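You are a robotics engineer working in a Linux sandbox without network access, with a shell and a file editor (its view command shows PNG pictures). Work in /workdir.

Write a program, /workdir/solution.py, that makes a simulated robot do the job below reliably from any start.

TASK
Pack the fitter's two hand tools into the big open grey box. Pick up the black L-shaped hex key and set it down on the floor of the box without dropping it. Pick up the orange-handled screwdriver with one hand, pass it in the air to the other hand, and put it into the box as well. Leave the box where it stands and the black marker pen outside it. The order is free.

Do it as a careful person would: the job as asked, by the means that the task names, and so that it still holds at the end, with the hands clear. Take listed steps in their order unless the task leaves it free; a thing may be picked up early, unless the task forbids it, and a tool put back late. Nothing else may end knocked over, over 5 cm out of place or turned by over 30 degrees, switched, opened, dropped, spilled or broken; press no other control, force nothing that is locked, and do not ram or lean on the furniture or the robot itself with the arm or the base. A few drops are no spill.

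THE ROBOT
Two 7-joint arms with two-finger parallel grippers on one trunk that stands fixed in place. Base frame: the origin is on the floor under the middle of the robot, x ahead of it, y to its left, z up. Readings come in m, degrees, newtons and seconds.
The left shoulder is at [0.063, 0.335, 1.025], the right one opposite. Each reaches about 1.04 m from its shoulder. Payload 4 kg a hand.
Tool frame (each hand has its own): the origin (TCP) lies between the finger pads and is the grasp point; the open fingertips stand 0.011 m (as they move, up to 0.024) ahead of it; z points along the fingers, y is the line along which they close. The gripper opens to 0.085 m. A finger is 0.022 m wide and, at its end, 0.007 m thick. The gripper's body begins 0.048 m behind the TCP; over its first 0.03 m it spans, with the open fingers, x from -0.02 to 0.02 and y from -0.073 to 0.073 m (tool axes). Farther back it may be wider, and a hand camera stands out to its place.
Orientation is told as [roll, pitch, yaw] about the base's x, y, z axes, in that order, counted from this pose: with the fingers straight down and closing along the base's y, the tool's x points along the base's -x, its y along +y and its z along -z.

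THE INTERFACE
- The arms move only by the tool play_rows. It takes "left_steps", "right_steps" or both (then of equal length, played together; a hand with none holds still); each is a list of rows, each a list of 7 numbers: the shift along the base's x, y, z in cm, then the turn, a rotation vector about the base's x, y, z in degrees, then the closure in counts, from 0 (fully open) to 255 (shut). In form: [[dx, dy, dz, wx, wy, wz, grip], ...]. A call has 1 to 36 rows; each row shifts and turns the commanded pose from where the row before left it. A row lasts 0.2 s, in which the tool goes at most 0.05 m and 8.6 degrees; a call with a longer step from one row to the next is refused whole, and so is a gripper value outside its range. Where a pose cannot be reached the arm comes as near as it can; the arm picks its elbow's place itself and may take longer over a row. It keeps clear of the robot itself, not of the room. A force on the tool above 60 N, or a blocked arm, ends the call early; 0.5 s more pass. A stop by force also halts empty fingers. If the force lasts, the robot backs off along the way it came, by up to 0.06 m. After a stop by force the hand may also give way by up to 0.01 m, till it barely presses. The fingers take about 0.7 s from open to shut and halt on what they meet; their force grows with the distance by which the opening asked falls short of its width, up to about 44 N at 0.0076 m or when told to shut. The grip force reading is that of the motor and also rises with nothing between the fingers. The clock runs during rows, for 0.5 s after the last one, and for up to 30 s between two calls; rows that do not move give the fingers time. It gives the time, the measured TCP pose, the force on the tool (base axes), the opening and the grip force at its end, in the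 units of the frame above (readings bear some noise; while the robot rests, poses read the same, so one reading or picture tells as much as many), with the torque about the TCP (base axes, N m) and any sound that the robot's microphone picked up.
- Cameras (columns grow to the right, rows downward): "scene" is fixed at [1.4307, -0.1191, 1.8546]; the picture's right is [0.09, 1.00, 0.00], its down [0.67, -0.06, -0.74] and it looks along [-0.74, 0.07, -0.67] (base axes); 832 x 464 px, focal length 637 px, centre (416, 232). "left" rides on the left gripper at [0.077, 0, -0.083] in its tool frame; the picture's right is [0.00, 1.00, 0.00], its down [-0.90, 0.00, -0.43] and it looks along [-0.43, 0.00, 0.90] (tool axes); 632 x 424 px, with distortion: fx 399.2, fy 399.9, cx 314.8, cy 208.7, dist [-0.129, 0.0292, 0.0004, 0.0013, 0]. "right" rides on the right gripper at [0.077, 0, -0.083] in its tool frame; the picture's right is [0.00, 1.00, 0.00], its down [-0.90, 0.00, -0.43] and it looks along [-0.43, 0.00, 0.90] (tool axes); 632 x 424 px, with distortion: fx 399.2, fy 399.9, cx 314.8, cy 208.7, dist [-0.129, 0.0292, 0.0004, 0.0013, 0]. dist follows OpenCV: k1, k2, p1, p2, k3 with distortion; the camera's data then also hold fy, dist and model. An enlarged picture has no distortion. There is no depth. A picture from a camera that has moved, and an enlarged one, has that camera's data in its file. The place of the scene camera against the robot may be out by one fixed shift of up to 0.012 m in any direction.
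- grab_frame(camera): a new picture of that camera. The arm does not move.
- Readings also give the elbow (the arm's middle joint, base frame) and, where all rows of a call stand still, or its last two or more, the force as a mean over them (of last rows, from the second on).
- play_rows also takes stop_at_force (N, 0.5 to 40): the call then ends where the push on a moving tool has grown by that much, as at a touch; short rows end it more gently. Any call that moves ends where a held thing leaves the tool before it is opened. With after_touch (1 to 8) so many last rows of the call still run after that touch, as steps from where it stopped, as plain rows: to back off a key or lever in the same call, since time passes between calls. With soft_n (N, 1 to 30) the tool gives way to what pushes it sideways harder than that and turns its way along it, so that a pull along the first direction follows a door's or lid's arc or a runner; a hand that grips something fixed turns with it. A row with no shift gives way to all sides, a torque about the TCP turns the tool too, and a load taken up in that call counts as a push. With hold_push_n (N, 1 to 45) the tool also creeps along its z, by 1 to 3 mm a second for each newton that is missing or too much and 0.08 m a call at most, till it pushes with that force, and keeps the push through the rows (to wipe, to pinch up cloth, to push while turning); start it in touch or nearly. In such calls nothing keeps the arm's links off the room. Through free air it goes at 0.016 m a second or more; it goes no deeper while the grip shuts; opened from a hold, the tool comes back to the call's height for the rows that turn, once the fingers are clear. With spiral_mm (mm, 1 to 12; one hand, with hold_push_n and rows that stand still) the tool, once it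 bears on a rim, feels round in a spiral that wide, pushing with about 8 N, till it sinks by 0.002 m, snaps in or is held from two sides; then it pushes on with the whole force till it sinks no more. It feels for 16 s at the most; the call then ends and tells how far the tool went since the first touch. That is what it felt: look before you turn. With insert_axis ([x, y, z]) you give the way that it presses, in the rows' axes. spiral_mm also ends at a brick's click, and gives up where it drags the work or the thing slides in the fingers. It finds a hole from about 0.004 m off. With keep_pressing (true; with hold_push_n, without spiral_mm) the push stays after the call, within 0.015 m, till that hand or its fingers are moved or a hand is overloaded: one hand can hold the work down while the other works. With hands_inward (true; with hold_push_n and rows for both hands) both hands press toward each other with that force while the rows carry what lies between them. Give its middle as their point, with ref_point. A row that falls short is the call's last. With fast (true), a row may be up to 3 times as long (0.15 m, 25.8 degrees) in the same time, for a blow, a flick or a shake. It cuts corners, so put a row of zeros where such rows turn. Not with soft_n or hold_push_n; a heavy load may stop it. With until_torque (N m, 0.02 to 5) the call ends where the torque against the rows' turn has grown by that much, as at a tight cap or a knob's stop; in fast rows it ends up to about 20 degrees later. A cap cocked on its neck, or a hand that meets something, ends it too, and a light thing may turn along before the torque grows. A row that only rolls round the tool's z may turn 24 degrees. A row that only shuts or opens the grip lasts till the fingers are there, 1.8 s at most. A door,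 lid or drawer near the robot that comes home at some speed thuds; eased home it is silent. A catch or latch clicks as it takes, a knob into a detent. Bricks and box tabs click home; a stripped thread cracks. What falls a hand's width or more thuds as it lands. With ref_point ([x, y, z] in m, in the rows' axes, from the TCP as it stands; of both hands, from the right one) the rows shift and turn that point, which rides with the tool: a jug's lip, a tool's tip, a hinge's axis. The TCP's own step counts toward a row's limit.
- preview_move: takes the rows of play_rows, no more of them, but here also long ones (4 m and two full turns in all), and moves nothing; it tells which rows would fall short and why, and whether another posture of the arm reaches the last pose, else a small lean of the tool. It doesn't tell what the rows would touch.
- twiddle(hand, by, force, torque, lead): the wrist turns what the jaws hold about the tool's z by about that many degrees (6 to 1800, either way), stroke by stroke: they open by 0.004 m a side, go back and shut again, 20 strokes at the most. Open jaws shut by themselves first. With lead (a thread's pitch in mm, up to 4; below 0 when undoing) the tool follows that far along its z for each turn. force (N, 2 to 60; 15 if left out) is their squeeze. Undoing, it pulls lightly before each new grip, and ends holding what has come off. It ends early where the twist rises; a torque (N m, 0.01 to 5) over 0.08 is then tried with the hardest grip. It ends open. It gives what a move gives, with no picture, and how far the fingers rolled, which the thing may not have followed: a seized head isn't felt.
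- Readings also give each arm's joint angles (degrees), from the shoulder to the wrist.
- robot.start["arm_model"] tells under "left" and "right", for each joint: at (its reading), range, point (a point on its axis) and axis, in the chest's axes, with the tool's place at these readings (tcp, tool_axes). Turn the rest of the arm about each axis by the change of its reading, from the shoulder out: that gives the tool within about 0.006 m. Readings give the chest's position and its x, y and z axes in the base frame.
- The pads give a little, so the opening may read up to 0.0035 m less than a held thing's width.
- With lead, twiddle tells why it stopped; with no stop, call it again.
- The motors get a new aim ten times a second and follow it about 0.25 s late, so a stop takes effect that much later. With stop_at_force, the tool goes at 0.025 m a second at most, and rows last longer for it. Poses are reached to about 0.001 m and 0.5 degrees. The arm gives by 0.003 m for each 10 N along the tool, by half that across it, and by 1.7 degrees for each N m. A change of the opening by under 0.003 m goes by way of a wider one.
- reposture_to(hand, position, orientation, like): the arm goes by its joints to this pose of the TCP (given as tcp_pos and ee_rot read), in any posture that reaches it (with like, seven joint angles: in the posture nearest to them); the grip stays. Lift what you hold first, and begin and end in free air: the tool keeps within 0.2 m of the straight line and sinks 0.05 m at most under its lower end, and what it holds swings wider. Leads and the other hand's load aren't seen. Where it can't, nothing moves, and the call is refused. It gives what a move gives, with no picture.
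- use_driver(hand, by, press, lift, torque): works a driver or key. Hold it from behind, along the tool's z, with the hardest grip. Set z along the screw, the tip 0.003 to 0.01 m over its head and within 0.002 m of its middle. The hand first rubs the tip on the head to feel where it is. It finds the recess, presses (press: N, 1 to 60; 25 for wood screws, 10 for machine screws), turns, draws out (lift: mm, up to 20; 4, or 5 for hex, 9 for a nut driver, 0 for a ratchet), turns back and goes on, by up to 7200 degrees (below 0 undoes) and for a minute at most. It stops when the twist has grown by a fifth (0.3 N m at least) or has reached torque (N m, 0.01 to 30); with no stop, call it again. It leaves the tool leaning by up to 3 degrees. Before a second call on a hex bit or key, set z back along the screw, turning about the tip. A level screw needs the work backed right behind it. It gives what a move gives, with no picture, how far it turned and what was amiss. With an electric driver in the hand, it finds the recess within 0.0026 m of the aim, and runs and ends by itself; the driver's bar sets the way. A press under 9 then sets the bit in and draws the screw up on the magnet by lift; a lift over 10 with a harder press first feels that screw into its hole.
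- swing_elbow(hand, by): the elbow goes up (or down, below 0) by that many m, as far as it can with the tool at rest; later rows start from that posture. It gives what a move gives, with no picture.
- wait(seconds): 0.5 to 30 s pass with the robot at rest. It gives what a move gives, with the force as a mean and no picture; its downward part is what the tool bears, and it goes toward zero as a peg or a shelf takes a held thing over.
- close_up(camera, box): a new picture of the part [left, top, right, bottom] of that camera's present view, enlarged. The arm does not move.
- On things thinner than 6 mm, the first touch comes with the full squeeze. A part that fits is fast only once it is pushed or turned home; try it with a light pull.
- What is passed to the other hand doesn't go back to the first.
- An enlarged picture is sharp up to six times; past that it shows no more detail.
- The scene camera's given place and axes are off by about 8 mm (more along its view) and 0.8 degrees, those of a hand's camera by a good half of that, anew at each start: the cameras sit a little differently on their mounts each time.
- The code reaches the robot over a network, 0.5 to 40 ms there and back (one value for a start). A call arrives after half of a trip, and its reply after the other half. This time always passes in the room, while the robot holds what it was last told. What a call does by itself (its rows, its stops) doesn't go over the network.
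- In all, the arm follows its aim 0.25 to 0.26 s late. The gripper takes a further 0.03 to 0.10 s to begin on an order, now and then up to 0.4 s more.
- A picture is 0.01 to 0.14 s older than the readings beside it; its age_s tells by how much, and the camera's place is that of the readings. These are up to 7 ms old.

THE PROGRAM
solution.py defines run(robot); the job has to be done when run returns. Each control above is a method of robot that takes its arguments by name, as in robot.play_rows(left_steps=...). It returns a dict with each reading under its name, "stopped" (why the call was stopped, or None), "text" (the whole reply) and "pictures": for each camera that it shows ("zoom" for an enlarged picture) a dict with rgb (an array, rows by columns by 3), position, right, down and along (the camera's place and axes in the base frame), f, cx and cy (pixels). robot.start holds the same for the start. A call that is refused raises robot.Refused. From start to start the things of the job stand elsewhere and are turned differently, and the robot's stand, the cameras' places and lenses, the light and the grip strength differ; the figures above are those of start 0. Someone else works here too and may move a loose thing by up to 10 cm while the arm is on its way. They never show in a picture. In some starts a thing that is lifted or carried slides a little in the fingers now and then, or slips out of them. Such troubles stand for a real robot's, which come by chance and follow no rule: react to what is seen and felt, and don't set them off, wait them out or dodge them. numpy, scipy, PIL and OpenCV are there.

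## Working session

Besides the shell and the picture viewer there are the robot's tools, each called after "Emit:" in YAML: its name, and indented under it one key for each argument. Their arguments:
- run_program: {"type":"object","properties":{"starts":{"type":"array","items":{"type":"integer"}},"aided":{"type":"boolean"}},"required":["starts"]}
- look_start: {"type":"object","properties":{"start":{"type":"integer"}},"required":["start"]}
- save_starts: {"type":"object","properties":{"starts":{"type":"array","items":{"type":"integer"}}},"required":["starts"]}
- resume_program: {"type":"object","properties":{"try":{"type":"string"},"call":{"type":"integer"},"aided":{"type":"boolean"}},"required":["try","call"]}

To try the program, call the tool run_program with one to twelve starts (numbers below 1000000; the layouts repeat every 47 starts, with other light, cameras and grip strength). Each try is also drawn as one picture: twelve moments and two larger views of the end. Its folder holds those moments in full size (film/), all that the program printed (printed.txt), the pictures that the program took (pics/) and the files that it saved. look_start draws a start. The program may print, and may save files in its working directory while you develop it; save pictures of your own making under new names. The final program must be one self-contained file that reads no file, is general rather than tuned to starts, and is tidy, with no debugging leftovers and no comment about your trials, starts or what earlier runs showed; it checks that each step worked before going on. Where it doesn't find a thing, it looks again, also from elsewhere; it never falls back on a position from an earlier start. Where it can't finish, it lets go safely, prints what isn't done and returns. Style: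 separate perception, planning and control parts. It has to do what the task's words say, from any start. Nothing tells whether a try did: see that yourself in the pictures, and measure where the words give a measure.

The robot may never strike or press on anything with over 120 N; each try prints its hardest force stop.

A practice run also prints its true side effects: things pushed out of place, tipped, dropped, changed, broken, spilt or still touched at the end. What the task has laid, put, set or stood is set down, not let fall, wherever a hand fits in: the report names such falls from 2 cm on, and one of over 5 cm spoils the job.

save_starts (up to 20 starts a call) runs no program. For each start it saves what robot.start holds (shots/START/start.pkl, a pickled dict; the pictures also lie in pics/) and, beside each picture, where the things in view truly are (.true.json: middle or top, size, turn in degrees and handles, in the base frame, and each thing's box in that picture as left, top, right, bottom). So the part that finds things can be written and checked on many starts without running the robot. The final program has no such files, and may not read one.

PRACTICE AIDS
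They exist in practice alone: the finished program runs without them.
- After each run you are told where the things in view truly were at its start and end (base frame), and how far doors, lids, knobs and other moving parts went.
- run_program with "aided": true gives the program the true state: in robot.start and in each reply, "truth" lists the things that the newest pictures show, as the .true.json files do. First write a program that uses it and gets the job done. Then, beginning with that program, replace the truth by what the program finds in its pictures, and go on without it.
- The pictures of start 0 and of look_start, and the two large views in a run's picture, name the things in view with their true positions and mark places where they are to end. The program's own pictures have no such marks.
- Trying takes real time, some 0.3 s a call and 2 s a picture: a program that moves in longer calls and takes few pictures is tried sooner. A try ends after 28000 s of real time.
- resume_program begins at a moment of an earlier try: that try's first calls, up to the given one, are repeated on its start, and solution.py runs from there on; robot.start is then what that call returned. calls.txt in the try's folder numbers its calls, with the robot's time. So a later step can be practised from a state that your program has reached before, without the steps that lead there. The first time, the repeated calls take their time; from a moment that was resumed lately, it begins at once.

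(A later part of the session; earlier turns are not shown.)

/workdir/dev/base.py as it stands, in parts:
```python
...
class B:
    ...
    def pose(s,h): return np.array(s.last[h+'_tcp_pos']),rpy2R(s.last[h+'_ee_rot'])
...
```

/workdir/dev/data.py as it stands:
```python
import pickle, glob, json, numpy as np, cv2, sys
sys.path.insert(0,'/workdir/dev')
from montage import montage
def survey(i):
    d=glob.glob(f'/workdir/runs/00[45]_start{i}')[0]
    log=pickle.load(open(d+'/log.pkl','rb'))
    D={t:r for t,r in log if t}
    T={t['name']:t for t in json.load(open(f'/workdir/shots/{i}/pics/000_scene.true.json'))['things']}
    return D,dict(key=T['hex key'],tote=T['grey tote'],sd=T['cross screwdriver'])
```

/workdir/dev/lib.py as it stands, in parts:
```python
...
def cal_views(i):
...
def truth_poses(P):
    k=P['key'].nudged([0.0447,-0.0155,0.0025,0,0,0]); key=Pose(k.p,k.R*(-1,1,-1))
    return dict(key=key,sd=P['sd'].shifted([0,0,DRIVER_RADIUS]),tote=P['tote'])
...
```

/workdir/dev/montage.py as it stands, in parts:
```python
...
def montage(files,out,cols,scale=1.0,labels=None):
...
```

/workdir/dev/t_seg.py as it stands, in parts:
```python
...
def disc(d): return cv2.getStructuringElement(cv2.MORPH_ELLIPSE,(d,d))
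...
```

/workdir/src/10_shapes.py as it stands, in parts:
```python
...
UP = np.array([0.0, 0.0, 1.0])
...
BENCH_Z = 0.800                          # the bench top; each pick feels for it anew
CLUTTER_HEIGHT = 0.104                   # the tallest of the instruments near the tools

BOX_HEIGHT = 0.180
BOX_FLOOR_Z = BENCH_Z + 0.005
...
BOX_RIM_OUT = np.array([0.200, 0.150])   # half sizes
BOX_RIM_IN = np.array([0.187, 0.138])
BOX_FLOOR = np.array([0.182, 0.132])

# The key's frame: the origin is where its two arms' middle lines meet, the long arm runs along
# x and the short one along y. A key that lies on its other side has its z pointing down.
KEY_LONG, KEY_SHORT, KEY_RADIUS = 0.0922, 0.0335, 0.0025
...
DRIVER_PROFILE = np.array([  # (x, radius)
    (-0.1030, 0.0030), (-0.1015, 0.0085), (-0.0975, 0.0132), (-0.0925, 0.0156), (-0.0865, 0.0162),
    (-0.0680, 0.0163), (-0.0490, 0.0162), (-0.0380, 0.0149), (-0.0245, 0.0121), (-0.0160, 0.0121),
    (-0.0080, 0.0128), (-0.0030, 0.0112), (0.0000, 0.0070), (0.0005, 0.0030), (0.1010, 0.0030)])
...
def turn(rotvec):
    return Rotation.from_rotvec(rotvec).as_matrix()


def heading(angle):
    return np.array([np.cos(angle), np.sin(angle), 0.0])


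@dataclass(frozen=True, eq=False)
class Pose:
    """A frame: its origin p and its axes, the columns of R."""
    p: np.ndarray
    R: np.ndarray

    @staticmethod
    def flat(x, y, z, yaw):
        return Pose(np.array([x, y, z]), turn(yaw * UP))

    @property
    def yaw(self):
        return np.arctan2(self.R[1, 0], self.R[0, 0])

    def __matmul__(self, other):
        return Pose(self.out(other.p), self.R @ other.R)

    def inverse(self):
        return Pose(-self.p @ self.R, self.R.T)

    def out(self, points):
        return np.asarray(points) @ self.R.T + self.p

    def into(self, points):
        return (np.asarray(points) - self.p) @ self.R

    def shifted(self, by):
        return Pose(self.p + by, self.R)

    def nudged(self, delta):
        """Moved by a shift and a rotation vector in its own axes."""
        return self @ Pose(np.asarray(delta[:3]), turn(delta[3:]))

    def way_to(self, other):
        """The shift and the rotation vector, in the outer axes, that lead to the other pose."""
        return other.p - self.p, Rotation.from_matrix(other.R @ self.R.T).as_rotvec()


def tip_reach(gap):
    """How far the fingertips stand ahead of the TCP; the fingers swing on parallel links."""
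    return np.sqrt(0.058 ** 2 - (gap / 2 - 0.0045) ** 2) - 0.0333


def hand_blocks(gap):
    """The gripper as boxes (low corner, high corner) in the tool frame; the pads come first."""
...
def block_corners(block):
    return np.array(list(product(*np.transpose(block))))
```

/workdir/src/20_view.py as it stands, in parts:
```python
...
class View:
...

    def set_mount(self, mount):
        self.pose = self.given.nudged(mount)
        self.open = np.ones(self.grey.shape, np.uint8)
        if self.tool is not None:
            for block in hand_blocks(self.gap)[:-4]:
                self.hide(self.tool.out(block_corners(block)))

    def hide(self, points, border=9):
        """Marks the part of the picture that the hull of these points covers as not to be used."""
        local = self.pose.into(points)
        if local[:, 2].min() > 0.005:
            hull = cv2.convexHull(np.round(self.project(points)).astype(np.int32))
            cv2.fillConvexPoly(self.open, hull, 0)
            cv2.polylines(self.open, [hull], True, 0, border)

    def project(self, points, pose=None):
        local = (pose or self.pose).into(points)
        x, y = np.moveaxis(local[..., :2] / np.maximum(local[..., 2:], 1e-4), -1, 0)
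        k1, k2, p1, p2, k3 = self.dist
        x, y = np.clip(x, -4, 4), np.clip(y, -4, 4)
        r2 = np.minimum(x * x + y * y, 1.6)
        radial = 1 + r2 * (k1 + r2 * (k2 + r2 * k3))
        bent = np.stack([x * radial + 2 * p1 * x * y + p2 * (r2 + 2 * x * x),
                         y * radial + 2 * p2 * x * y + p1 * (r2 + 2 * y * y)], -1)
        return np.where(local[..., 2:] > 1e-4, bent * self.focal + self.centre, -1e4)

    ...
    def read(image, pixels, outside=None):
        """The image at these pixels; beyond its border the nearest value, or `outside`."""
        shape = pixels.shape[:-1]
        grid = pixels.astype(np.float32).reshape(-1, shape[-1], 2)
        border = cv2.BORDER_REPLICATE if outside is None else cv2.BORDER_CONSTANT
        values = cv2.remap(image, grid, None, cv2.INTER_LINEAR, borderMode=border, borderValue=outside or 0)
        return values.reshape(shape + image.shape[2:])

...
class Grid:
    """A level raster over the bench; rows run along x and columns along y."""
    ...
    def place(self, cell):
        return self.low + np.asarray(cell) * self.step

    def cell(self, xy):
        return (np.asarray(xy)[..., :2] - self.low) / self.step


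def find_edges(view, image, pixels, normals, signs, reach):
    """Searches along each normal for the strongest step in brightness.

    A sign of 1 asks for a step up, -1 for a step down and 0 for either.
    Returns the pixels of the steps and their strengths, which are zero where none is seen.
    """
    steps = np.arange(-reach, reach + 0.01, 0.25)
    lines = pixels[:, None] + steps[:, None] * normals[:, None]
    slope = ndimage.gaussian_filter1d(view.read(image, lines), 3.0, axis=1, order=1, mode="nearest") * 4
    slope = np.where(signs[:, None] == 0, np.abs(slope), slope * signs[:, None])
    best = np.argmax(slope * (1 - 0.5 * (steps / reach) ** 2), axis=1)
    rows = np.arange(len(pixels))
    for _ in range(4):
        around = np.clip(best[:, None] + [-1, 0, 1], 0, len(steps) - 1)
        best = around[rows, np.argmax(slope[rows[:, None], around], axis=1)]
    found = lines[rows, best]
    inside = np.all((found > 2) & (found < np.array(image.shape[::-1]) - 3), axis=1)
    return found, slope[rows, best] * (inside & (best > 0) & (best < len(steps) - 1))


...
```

View /workdir/dev/a.png

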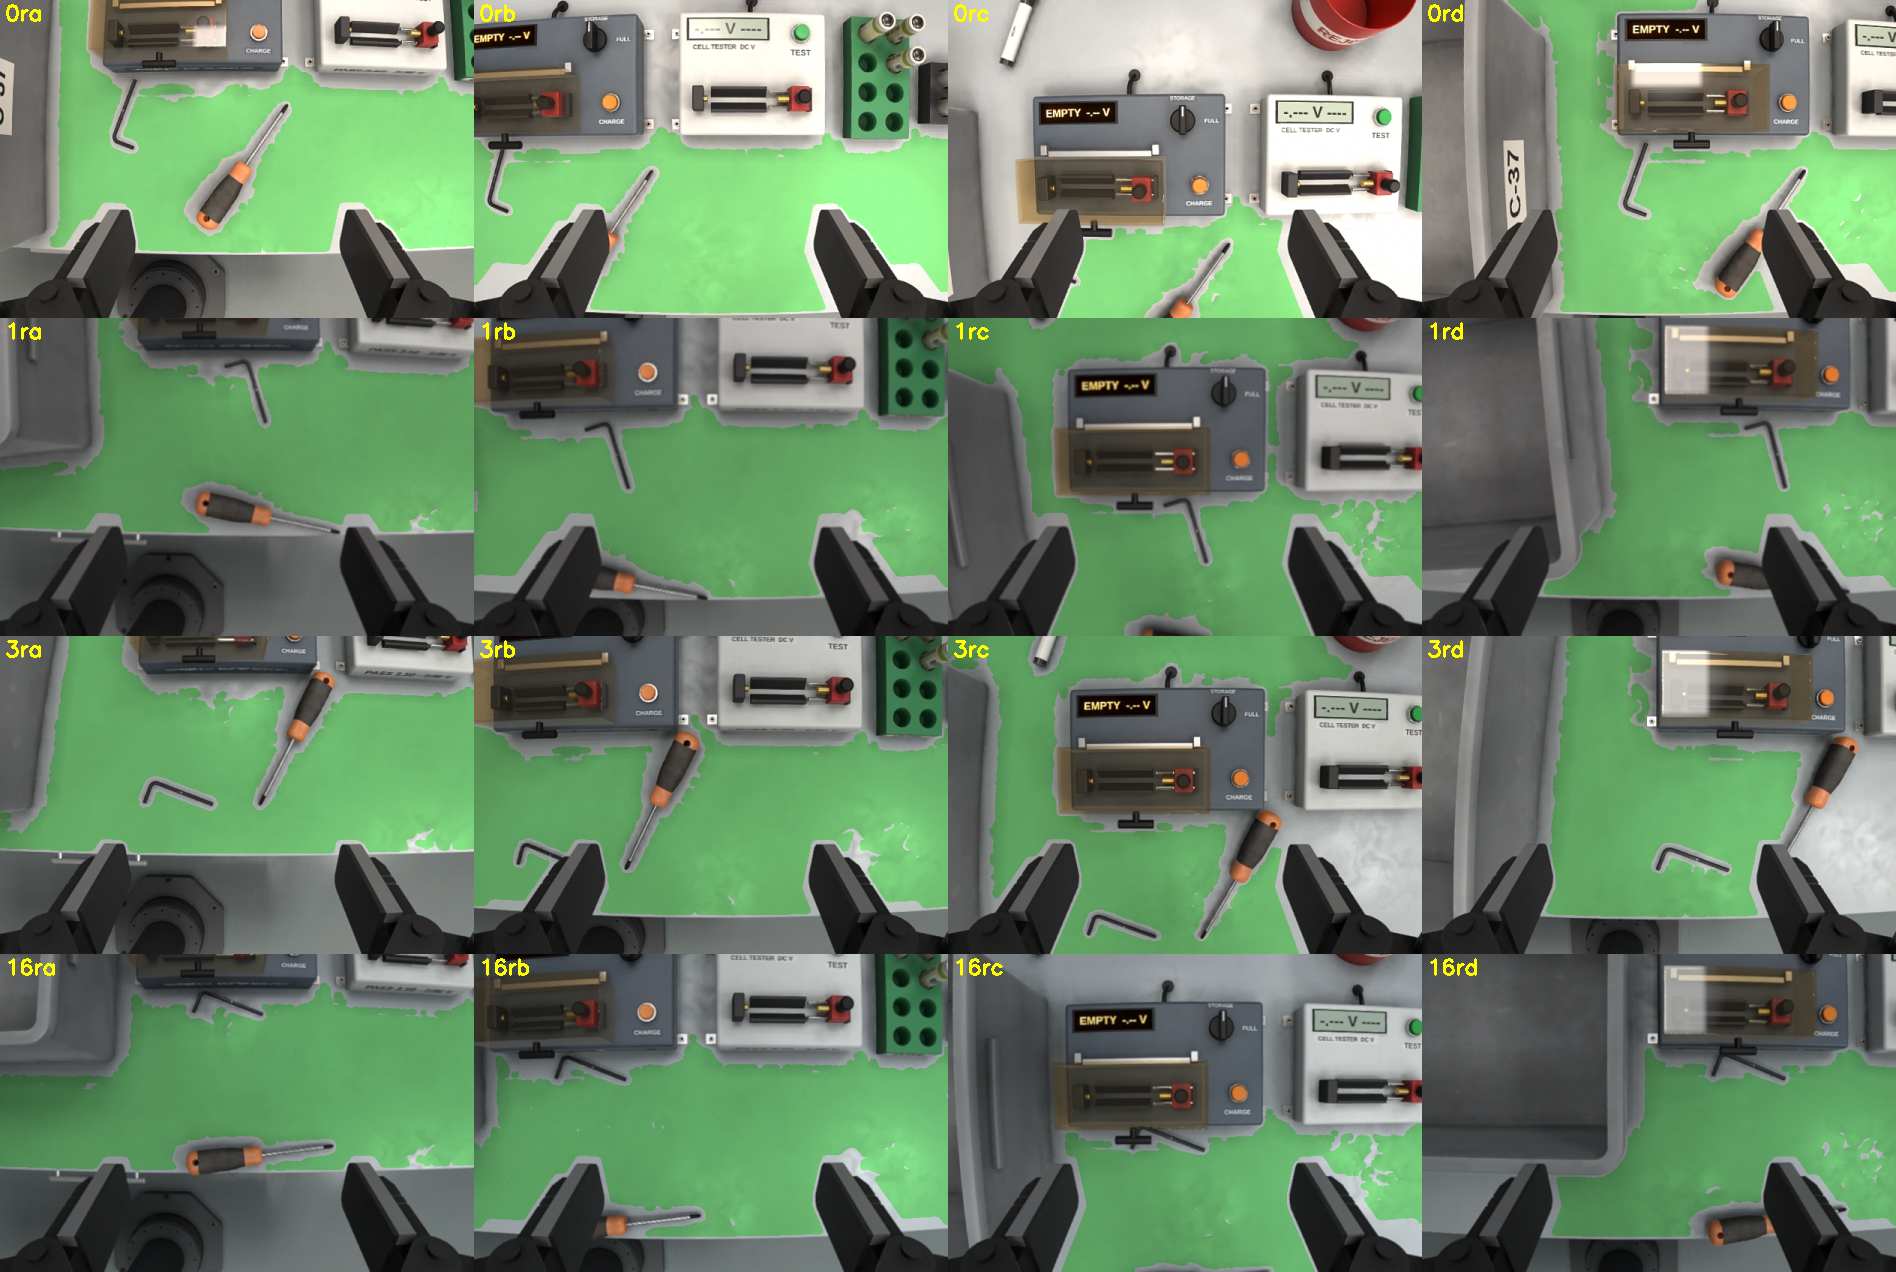

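```bash
cd /workdir; cat > src/24_map.py <<'E'
# ---------------------------------------------------------------- the bench and what stands on it

def bare_bench(view, box):
    """The pixels that show the bare bench: the largest light, even patch and its soft shadows."""
    logs = cv2.GaussianBlur(np.log(view.rgb + 15), (0, 0), 1.2)
    level = logs.mean(axis=2)
    slope = np.hypot(*np.gradient(level))
    usable = (view.open > 0) & ~view.covered(box.out(BOX_CORNERS))
    even = cv2.morphologyEx((usable & (slope < 0.012)).astype(np.uint8), cv2.MORPH_OPEN, disc(9))
    count, labels = cv2.connectedComponents(even, connectivity=4)
    if count < 2:
        return np.zeros_like(usable)
    patch = labels == 1 + np.argmax(np.bincount(labels.ravel(), view.grey.ravel() ** 2)[1:])
    off = logs - np.median(logs[patch], axis=0)
    tint = np.linalg.norm(off - off.mean(axis=2, keepdims=True), axis=2)
    shadow = usable & (slope < 0.04) & (tint < 0.09) & (off.mean(axis=2) > -0.75)
    patch &= shadow
    for _ in range(18):
        beside = cv2.dilate(np.where(patch, level, 0), disc(3))
        patch |= shadow & (level < beside + 0.003)
    patch = cv2.morphologyEx(patch.astype(np.uint8), cv2.MORPH_CLOSE, disc(5))
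    return cv2.dilate(patch, disc(5)) > 0 if patch.mean() > 0.1 else np.zeros_like(usable)


class BenchMap:
    """The space just above the bench. A point is free once the bench was seen through it."""

    def __init__(self):
        self.grid = Grid(WORK_LOW, WORK_HIGH, 0.004)
        self.heights = BENCH_Z + np.arange(0, CLUTTER_HEIGHT + 0.001, self.grid.step)
        self.free = np.zeros(self.grid.shape + self.heights.shape, bool)
        self.bare = np.zeros(self.grid.shape, bool)
        self.front = WORK_LOW[0]

    def add(self, view, box, tools):
        """Takes in a view; `tools` holds the spheres of the tools that lie in it."""
        bench = bare_bench(view, box)
        ground = self.grid.points(BENCH_Z)
        pixels = view.project(ground)
        self.bare |= view.read(bench.astype(np.float32), pixels, 0) > 0.5
        rows = np.flatnonzero(self.bare.sum(axis=1) * self.grid.step > 0.08)
        if len(rows):
            self.front = self.grid.place((rows[0], 0))[0]
        clear = bench.astype(np.uint8)
        for spheres in tools:
            for (x, y, z, radius), pixel in zip(spheres, view.project(spheres[:, :3])):
                size = (radius + 0.006) * view.focal[0] / np.linalg.norm((x, y, z) - view.pose.p)
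                cv2.circle(clear, np.round(pixel).astype(int), int(size), 1, -1)
        clear = cv2.morphologyEx(clear, cv2.MORPH_CLOSE, disc(5)).astype(np.float32)
        for layer, z in enumerate(self.heights):
            self.free[..., layer] |= view.read(clear, view.project(self.grid.points(z)), 0) > 0.5

    def distances(self, box):
        """For each point, how far the nearest thing may be; the box itself is left out."""
        ground = self.grid.points(BENCH_Z)
        empty = np.all(np.abs(box.into(ground)[..., :2]) < BOX_RIM_OUT + 0.01, axis=2)
        empty |= ground[..., 0] < self.front + 0.012
        return (ndimage.distance_transform_edt(self.free | empty[..., None]) - 0.5) * self.grid.step
E
python - <<'E'
import re
s=open('/workdir/src/20_view.py').read()
old=s[s.index('    def set_mount'):s.index('    def project')]
new='''    def set_mount(self, mount):
        self.pose = self.given.nudged(mount)
        self.open = np.ones(self.grey.shape, np.uint8)
        if self.tool is not None:
            self.hide(self.tool, hand_blocks(self.gap)[:-4])

    def hide(self, tool, blocks):
        """Marks what these blocks of a hand cover as not to be used."""
        for block in blocks:
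            self.open[self.covered(tool.out(block_corners(block)))] = 0

    def covered(self, points, border=9):
        """The pixels in the hull of these points, or within a few of it."""
        mask = np.zeros(self.grey.shape, np.uint8)
        ahead = points[self.pose.into(points)[:, 2] > 0.005]
        if len(ahead):
            hull = cv2.convexHull(np.round(self.project(ahead)).astype(np.int32))
            cv2.fillConvexPoly(mask, hull, 1)
            cv2.polylines(mask, [hull], True, 1, border)
        return mask > 0

'''
s=s.replace(old,new)
s=s.replace('def find_edges','''def disc(size):
    return cv2.getStructuringElement(cv2.MORPH_ELLIPSE, (size, size))


def find_edges''')
open('/workdir/src/20_view.py','w').write(s)
s=open('/workdir/src/10_shapes.py').read()
s=s.replace('''BOX_FLOOR = np.array([0.182, 0.132])
''','''BOX_FLOOR = np.array([0.182, 0.132])
BOX_CORNERS = np.array([(x, y, z) for x in np.linspace(-1, 1, 5) for y in np.linspace(-1, 1, 5)
                        for z in (0, 0.5, 1)]) * (*(BOX_RIM_OUT - 0.002), BOX_HEIGHT)
''')
s+='''

def spheres_along(start, end, radius, step=0.005):
    """Rows (x, y, z, radius) that fill a rod."""
    points = np.linspace(start, end, 2 + int(np.linalg.norm(np.subtract(end, start)) / step))
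    return np.c_[points, np.full(len(points), radius)]


def placed(pose, spheres):
    return np.c_[pose.out(spheres[:, :3]), spheres[:, 3]]


KEY_SPHERES = np.r_[spheres_along((0, 0, 0), (KEY_LONG - KEY_RADIUS, 0, 0), KEY_RADIUS),
                    spheres_along((0, 0, 0), (0, KEY_SHORT - KEY_RADIUS, 0), KEY_RADIUS)]
DRIVER_SPHERES = np.array([(x, 0, 0, min(np.interp(x, *DRIVER_PROFILE.T), 0.103 + x, max(0.002 - x, 0.003)))
                           for x in np.arange(-0.092, 0.1, 0.005)])
'''
open('/workdir/src/10_shapes.py','w').write(s)
E
cat > dev/t_map.py <<'E'
exec(open('/workdir/dev/lib.py').read())
import time
ims=[];lab=[]
for i in map(int,sys.argv[1:]):
    V,P=cal_views(i); T=truth_poses(P)
    M=BenchMap(); t=time.time()
    tools=[placed(T['key'],KEY_SPHERES),placed(T['sd'],DRIVER_SPHERES)]
    for k in ('ra','rb','rc','rd'): M.add(V[k],T['tote'],tools)
    t1=time.time(); D=M.distances(T['tote']); print(i,M.front,t1-t,time.time()-t1)
    occ=D<0
    top=np.where(occ.any(axis=2),occ.shape[2]-np.argmax(occ[...,::-1],axis=2),0)
    im=np.dstack([occ[...,0]*255,top*9,occ[...,-1]*255]).astype(np.uint8); im[M.bare&(top==0)]=70
    for s in tools:
        for c in M.grid.cell(s): im[tuple(np.round(c).astype(int))]=(0,255,255)
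    ims.append(cv2.resize(im[25:175,50:260][::-1,::-1],None,fx=3,fy=3,interpolation=0)); lab.append(i)
    if i in (16,3):
        m=bare_bench(V['rb'],T['tote']); im=V['rb'].rgb.copy(); im[m]*=(.6,1,.6); ims.append(im.astype(np.uint8)[...,::-1]); lab.append('')
montage(ims,'dev/a.png',3,1,lab)
E
python dev/t_map.py 0 1 3 16 7 14 15
```

```text
0 0.42200000000000004 4.162120342254639 0.9453637599945068
1 0.474 3.432900905609131 1.5288140773773193
3 0.474 2.2907261848449707 1.4484319686889648
16 0.474 3.3119771480560303 1.0762572288513184
7 0.42200000000000004 3.8793015480041504 1.7051653861999512
14 0.42200000000000004 2.8992583751678467 1.197321891784668
15 0.47 2.741273880004883 0.9297139644622803
```

View /workdir/dev/a.png

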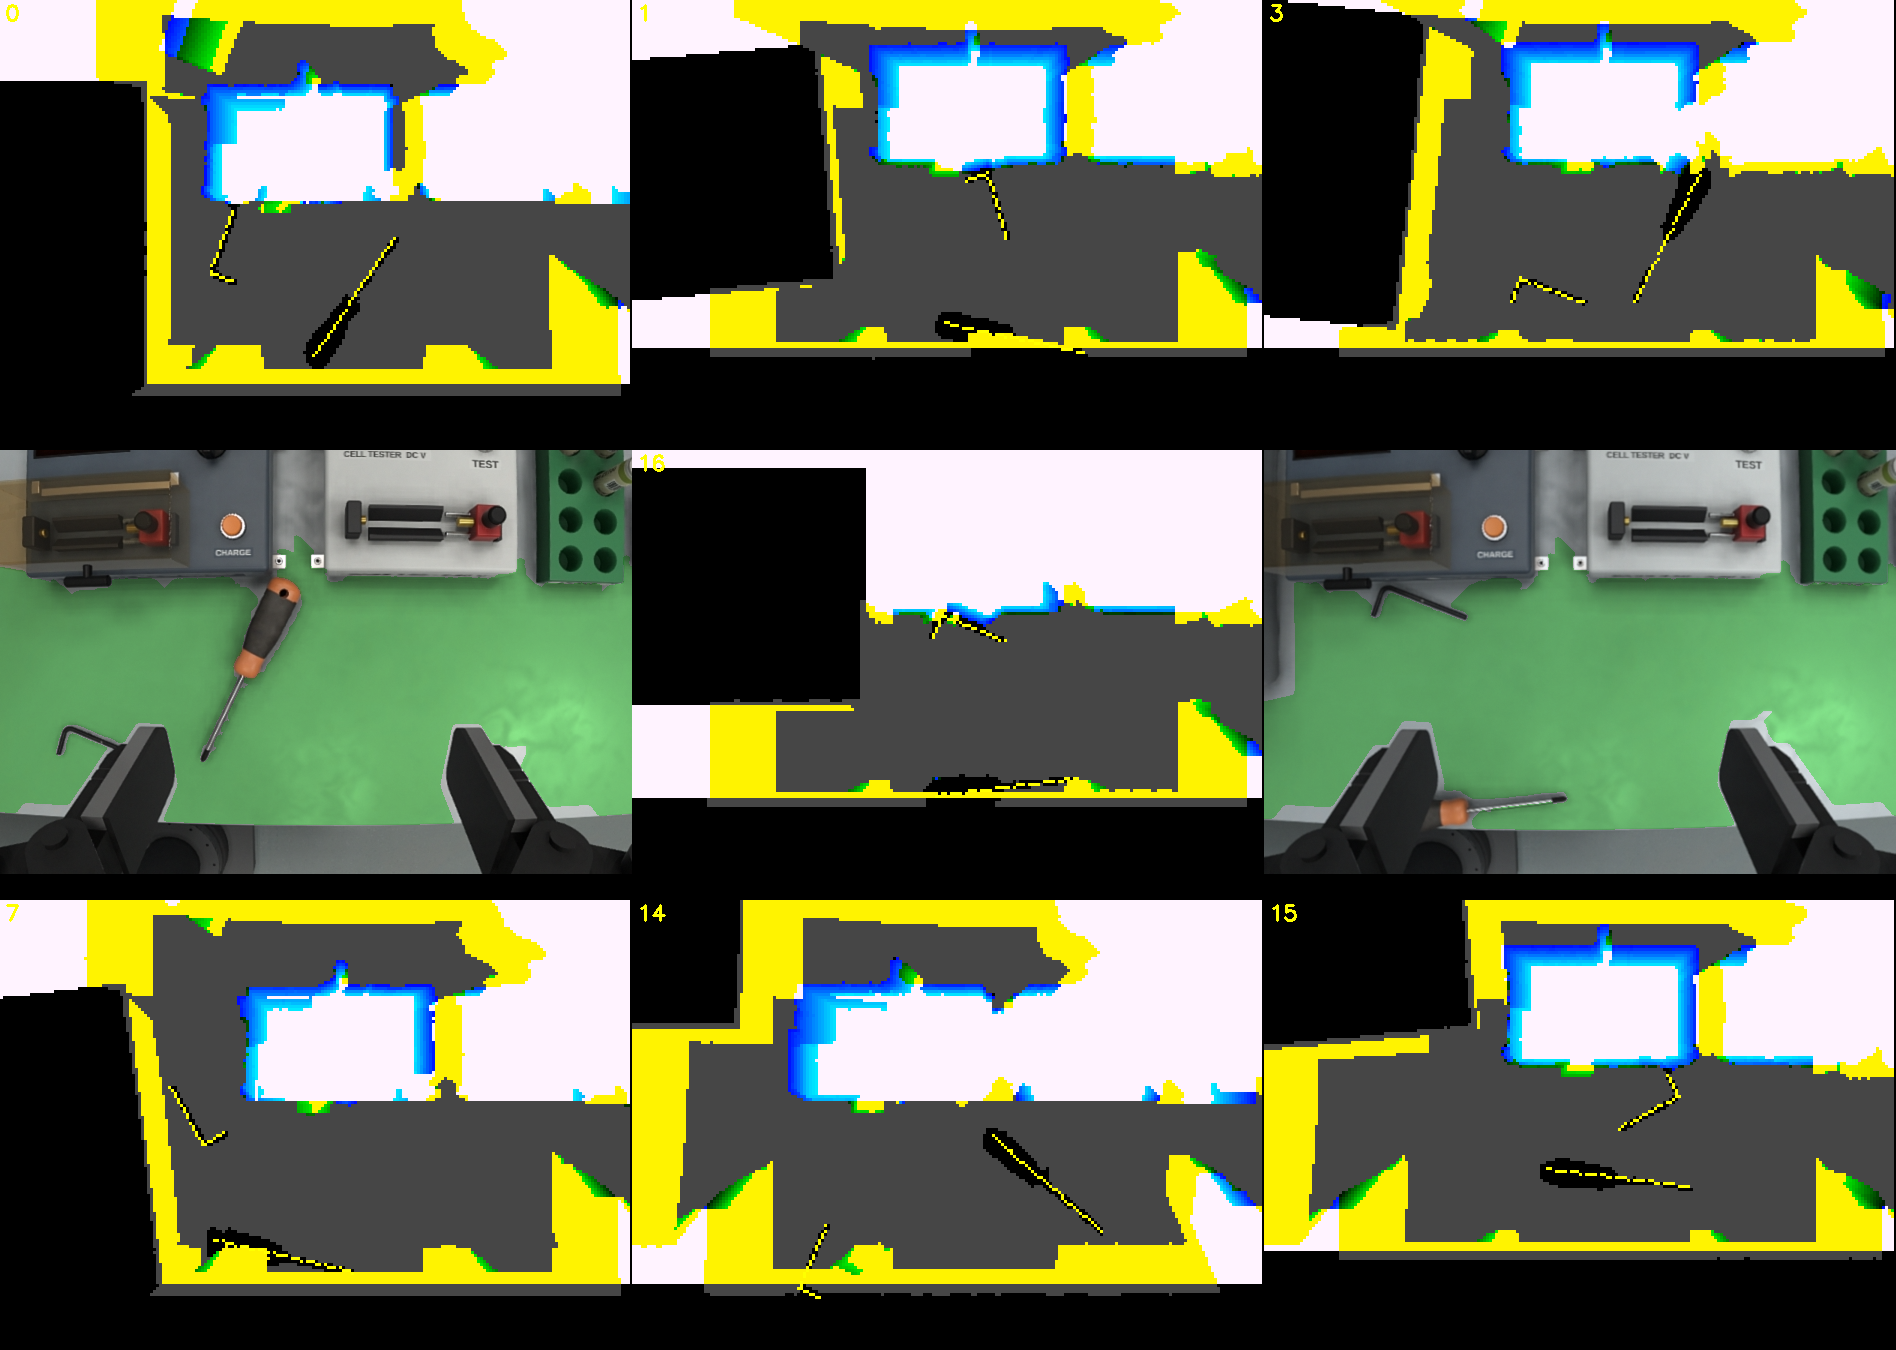

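```bash
cd /workdir; python - <<'E'
exec(open('/workdir/dev/lib.py').read())
D,T=survey(0); s=D['start']
for h in HANDS:
    m=s['arm_model'][h]
    print(h,m['at']); print(np.c_[np.array(m['point'])+s['chest position'],m['axis'],m['range']]); print(m['tcp'])
print(s['text'][:1500])
print([ (t['name'],t.get('centre'),t.get('size')) for t in s['truth']])
E
```

```text
left [28.66, 11.19, -11.48, 63.02, 2.3, 105.99, 140.71]
[[   0.06     0.33     0.896    0.       0.      -1.    -175.     175.   ]
 [   0.062    0.335    1.025    0.48     0.877    0.    -126.     126.   ]
 [   0.101    0.321    1.231    0.17    -0.093    0.981 -175.     175.   ]
 [   0.133    0.296    1.438    0.641    0.766   -0.039    2.     145.   ]
 [   0.284    0.164    1.495    0.744   -0.609    0.276 -175.     175.   ]
 [   0.363    0.1      1.525    0.633    0.774    0.    -117.     117.   ]
 [   0.363    0.1      1.357    0.       0.      -1.    -175.     175.   ]]
[0.3627, 0.0997, 0.1904]
right [29.03, 3.32, -3.15, 80.19, 0.18, 96.5, 147.86]
[[   0.06    -0.33     0.896    0.       0.       1.    -175.     175.   ]
 [   0.062   -0.335    1.025   -0.485    0.874    0.    -126.     126.   ]
 [   0.076   -0.334    1.235   -0.051   -0.028   -0.998 -175.     175.   ]
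 [   0.083   -0.323    1.445   -0.532    0.847    0.003    2.     145.   ]
 [   0.255   -0.208    1.468   -0.841   -0.529   -0.113 -175.     175.   ]
 [   0.345   -0.151    1.48    -0.532    0.847    0.    -117.     117.   ]
 [   0.344   -0.151    1.313    0.       0.       1.    -175.     175.   ]]
[0.3445, -0.1512, 0.1462]
t: 0.0
left_tcp_pos: [0.3627, 0.0994, 1.2151]
left_ee_rot: [0.0, 0.0, 0.0]
left_wrist_force: [0.1, -0.3, -0.1]
left_moment: [-0.02, -0.03, 0.01]
left_finger_gap: 0.0852
left_grip_force: 0.1
left_joint angles: [28.7, 11.2, -11.5, 63.0, 2.3, 106.0, 140.7]
left_elbow: [0.1305, 0.2949, 1.4394]
right_tcp_pos: [0.3445, -0.1513, 1.1711]
right_ee_rot: [0.0, 0.0, 0.0]
right_wrist_force: [-1.1, -0.5, 0.7]
right_moment: [-0.03, 0.0, 0.0]
right_finger_gap: 0.0853
right_grip_force: 0.1
right_joint angles: [29.0, 3.3, -3.1, 80.2, 0.2, 96.5, 147.9]
right_elbow: [0.0827, -0.3232, 1.4431]
chest position: [-0.0001, -0.0001, 1.0247]
chest axes: [[1.0, 0.0, 0.0], [0.0, 1.0, 0.0], [0.0, 0.0, 1.0]]
[('hex key', [0.62, -0.122, 0.802], [0.095, 0.036, 0.005]), ('grey tote', [0.631, 0.15, 0.89], [0.4, 0.3, 0.18]), ('cross screwdriver', [0.55, -0.283, 0.815], [0.204, 0.034, 0.031])]
```

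```bash
cd /workdir; python - <<'E'
s=open('/workdir/src/10_shapes.py').read()
old=s[s.index('def heading'):s.index('def tip_reach')]
new='''def heading(angle):
    return np.stack([np.cos(angle), np.sin(angle), np.zeros_like(angle)], axis=-1)


def rotate(R, v):
    return (R @ np.asarray(v)[..., None])[..., 0]


def combinations(*choices):
    """Every combination of the choices, as one array for each."""
    return [axis.ravel() for axis in np.meshgrid(*choices, indexing="ij")]


@dataclass(frozen=True, eq=False)
class Pose:
    """A frame, or a stack of them: the origin p and the axes, the columns of R."""
    p: np.ndarray
    R: np.ndarray

    @staticmethod
    def flat(x, y, z, yaw):
        return Pose(np.stack(np.broadcast_arrays(x, y, z), axis=-1), turn(np.multiply.outer(yaw, UP)))

    @staticmethod
    def turned(axis, angle):
        return Pose(np.zeros(np.shape(angle) + (3,)), turn(np.multiply.outer(angle, axis)))

    @property
    def yaw(self):
        return np.arctan2(self.R[..., 1, 0], self.R[..., 0, 0])

    def __getitem__(self, index):
        return Pose(self.p[index], self.R[index])

    def __matmul__(self, other):
        return Pose(self.p + rotate(self.R, other.p), self.R @ other.R)

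    def inverse(self):
        back = np.swapaxes(self.R, -1, -2)
        return Pose(-rotate(back, self.p), back)

    def out(self, points):
        return points @ np.swapaxes(self.R, -1, -2) + (self.p if self.p.ndim == 1 else self.p[:, None])

    def into(self, points):
        return (points - self.p) @ self.R

    def shifted(self, by):
        p = self.p + by
        return Pose(p, np.broadcast_to(self.R, p.shape + (3,)))

    def nudged(self, delta):
        """Moved by a shift and a rotation vector in its own axes."""
        return self @ Pose(np.asarray(delta[:3]), turn(delta[3:]))

    def way_to(self, other):
        """The shift and the rotation vector, in the outer axes, that lead to the other pose."""
        return other.p - self.p, Rotation.from_matrix(other.R @ self.inverse().R).as_rotvec()


'''
s=s.replace(old,new)
s=s.replace('''def placed(pose, spheres):
    return np.c_[pose.out(spheres[:, :3]), spheres[:, 3]]
''','''def placed(pose, spheres):
    points = pose.out(spheres[:, :3])
    return np.concatenate([points, np.broadcast_to(spheres[:, 3:], points[..., :1].shape)], axis=-1)


@lru_cache
def hand_spheres(gap):
    """The hand in its tool frame: points on the edges of its blocks, and spheres for the wrist."""
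    points = []
    for low, high in hand_blocks(gap):
        lattice = np.transpose(combinations(*(np.linspace(a, b, 2 + int((b - a) / 0.015)) for a, b in zip(low, high))))
        points.append(lattice[np.sum((lattice == low) | (lattice == high), axis=1) >= 2])
    points = np.concatenate(points)
    points = points[np.sort(np.unique(np.round(points / 0.004), axis=0, return_index=True)[1])]
    return np.r_[np.pad(points, ((0, 0), (0, 1))),
                 spheres_along((0, 0, -0.115), (0, 0, -0.25), 0.039, 0.015),
                 spheres_along((0, 0, -0.28), (0, 0, -0.31), 0.05, 0.02)]
''')
open('/workdir/src/10_shapes.py','w').write(s)

s=open('/workdir/src/24_map.py').read()
s=s.replace('''def bare_bench(view, box):
    """The pixels that show the bare bench: the largest light, even patch and its soft shadows."""''','''def bare_bench(view, box, tools=()):
    """The pixels that show the bench: the largest light, even patch and its soft shadows.

    The given tools, each as its spheres, count as part of the bench.
    """''')
old=s[s.index("    patch &= shadow"):s.index("class BenchMap")]
new='''    lying = np.zeros(level.shape, np.uint8)
    for spheres in tools:
        sizes = (spheres[:, 3] + 0.005) * view.focal[0] / np.linalg.norm(spheres[:, :3] - view.pose.p, axis=1)
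        for pixel, size in zip(view.project(spheres[:, :3]), sizes):
            cv2.circle(lying, np.round(pixel).astype(int), int(size), 1, -1)
    level[lying > 0] = np.median(level[patch])
    patch = (patch & shadow) | (lying > 0)
    for _ in range(18):
        patch |= shadow & (level < cv2.dilate(np.where(patch, level, 0), disc(3)) + 0.003)
    patch = cv2.morphologyEx(patch.astype(np.uint8), cv2.MORPH_CLOSE, disc(5))
    return cv2.dilate(patch, disc(5)) > 0 if patch.mean() > 0.1 else np.zeros_like(usable)


'''
s=s.replace(old,new)
s=s[:s.index("class BenchMap")]+'''class BenchMap:
    """The space just above the bench. A point is free once the bench was seen through it."""

    def __init__(self):
        self.grid = Grid((0.33, -0.72), (1.0, 0.45), 0.004)
        self.heights = BENCH_Z + np.arange(0, CLUTTER_HEIGHT + 0.001, self.grid.step)
        self.free = np.zeros(self.heights.shape + self.grid.shape, bool)
        self.room = np.zeros(self.free.shape)
        self.front = self.grid.low[0]

    def add(self, views, box, tools):
        """Takes in views of the bench with the tools that lie there, each as its spheres."""
        for view in views:
            bench = bare_bench(view, box, tools).astype(np.float32)
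            for layer, z in zip(self.free, self.heights):
                layer |= view.read(bench, view.project(self.grid.points(z)), 0) > 0.5
        ground = self.grid.points(BENCH_Z)
        self.front = ground[np.argmax(self.free[0].sum(axis=1) * self.grid.step > 0.15), 0, 0]
        empty = (box_distance(box, ground, BOX_RIM_OUT) < 0.02) | (ground[..., 0] < self.front + 0.012)
        standing = cv2.morphologyEx((~self.free[0] & ~empty).astype(np.uint8), cv2.MORPH_OPEN, disc(5))
        overhung = ndimage.distance_transform_edt(standing == 0) * self.grid.step < OVERHANG
        self.room = (ndimage.distance_transform_edt(self.free | empty | ~overhung) - 0.5) * self.grid.step

    def distance(self, points):
        """How far the nearest thing on the bench may be, leaving out the box and the tools."""
        layer = (points[..., 2] - BENCH_Z) / self.grid.step
        level = ndimage.map_coordinates(self.room, [layer, *np.moveaxis(self.grid.cell(points), -1, 0)],
                                        order=1, mode="nearest")
        above = points[..., 2] - self.heights[-1]
        return np.where(above > 0, np.hypot(np.maximum(level, 0), above), level)
'''
open('/workdir/src/24_map.py','w').write(s)
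s=open('/workdir/src/10_shapes.py').read()
s=s.replace('''CLUTTER_HEIGHT = 0.104                   # the tallest of the instruments near the tools
''','''CLUTTER_HEIGHT = 0.104                   # the tallest of the instruments near the tools
OVERHANG = 0.028                         # how far their handles may stick out
''')
s=s.replace('''def tip_reach''','''def box_distance(box, points, half):
    """The level distance of points from a rectangle of this half size round the box; below 0 inside."""
    beyond = np.abs(box.into(points)[..., :2]) - half
    return np.linalg.norm(np.maximum(beyond, 0), axis=-1) + np.minimum(beyond.max(axis=-1), 0)


def tip_reach''')
open('/workdir/src/10_shapes.py','w').write(s)
E
cat > dev/t_map.py <<'E'
exec(open('/workdir/dev/lib.py').read())
import time
def map_image(M,tools):
    occ=M.room<0
    top=np.where(occ.any(axis=0),occ.shape[0]-np.argmax(occ[::-1],axis=0),0)
    im=np.dstack([occ[0]*255,top*9,occ[-1]*255]).astype(np.uint8); im[M.free[0]&(top==0)]=70
    for s in tools:
        for c in M.grid.cell(s): im[tuple(np.round(c).astype(int))]=(0,255,255)
    return cv2.resize(im[5:155,20:230][::-1,::-1],None,fx=3,fy=3,interpolation=0)
if __name__=='__main__':
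  ims=[];lab=[]
  for i in map(int,sys.argv[1:]):
    V,P=cal_views(i); T=truth_poses(P)
    M=BenchMap(); t=time.time()
    tools=[placed(T['key'],KEY_SPHERES),placed(T['sd'],DRIVER_SPHERES)]
    M.add([V[k] for k in ('ra','rb','rc','rd')],T['tote'],tools)
    print(i,M.front,time.time()-t)
    pickle.dump(M.__dict__|{'grid':None,'room':M.room.astype(np.float32)},open(f'/workdir/dev/map{i}.pkl','wb'))
    ims.append(map_image(M,tools)); lab.append(i)
  montage(ims,'dev/a.png',5,.6,lab)
E
python dev/t_map.py $(seq 0 19) | tr '\n' ';'
```

```text
0 0.42200000000000004 1.2170376777648926;1 0.47400000000000003 0.900235652923584;2 0.526 0.876237154006958;3 0.47400000000000003 0.8721499443054199;4 0.478 0.9318249225616455;5 0.522 0.8802790641784668;6 0.47400000000000003 0.9040396213531494;7 0.42200000000000004 0.8980467319488525;8 0.522 0.873126745223999;9 0.47400000000000003 0.8857312202453613;10 0.42600000000000005 0.868466854095459;11 0.522 0.8915984630584717;12 0.42200000000000004 0.8677253723144531;13 0.47400000000000003 0.8527212142944336;14 0.42200000000000004 0.8768537044525146;15 0.47000000000000003 0.8675680160522461;16 0.47400000000000003 0.888664722442627;17 0.47400000000000003 0.8586282730102539;18 0.47400000000000003 0.8954012393951416;19 0.42200000000000004 0.882997989654541;
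```

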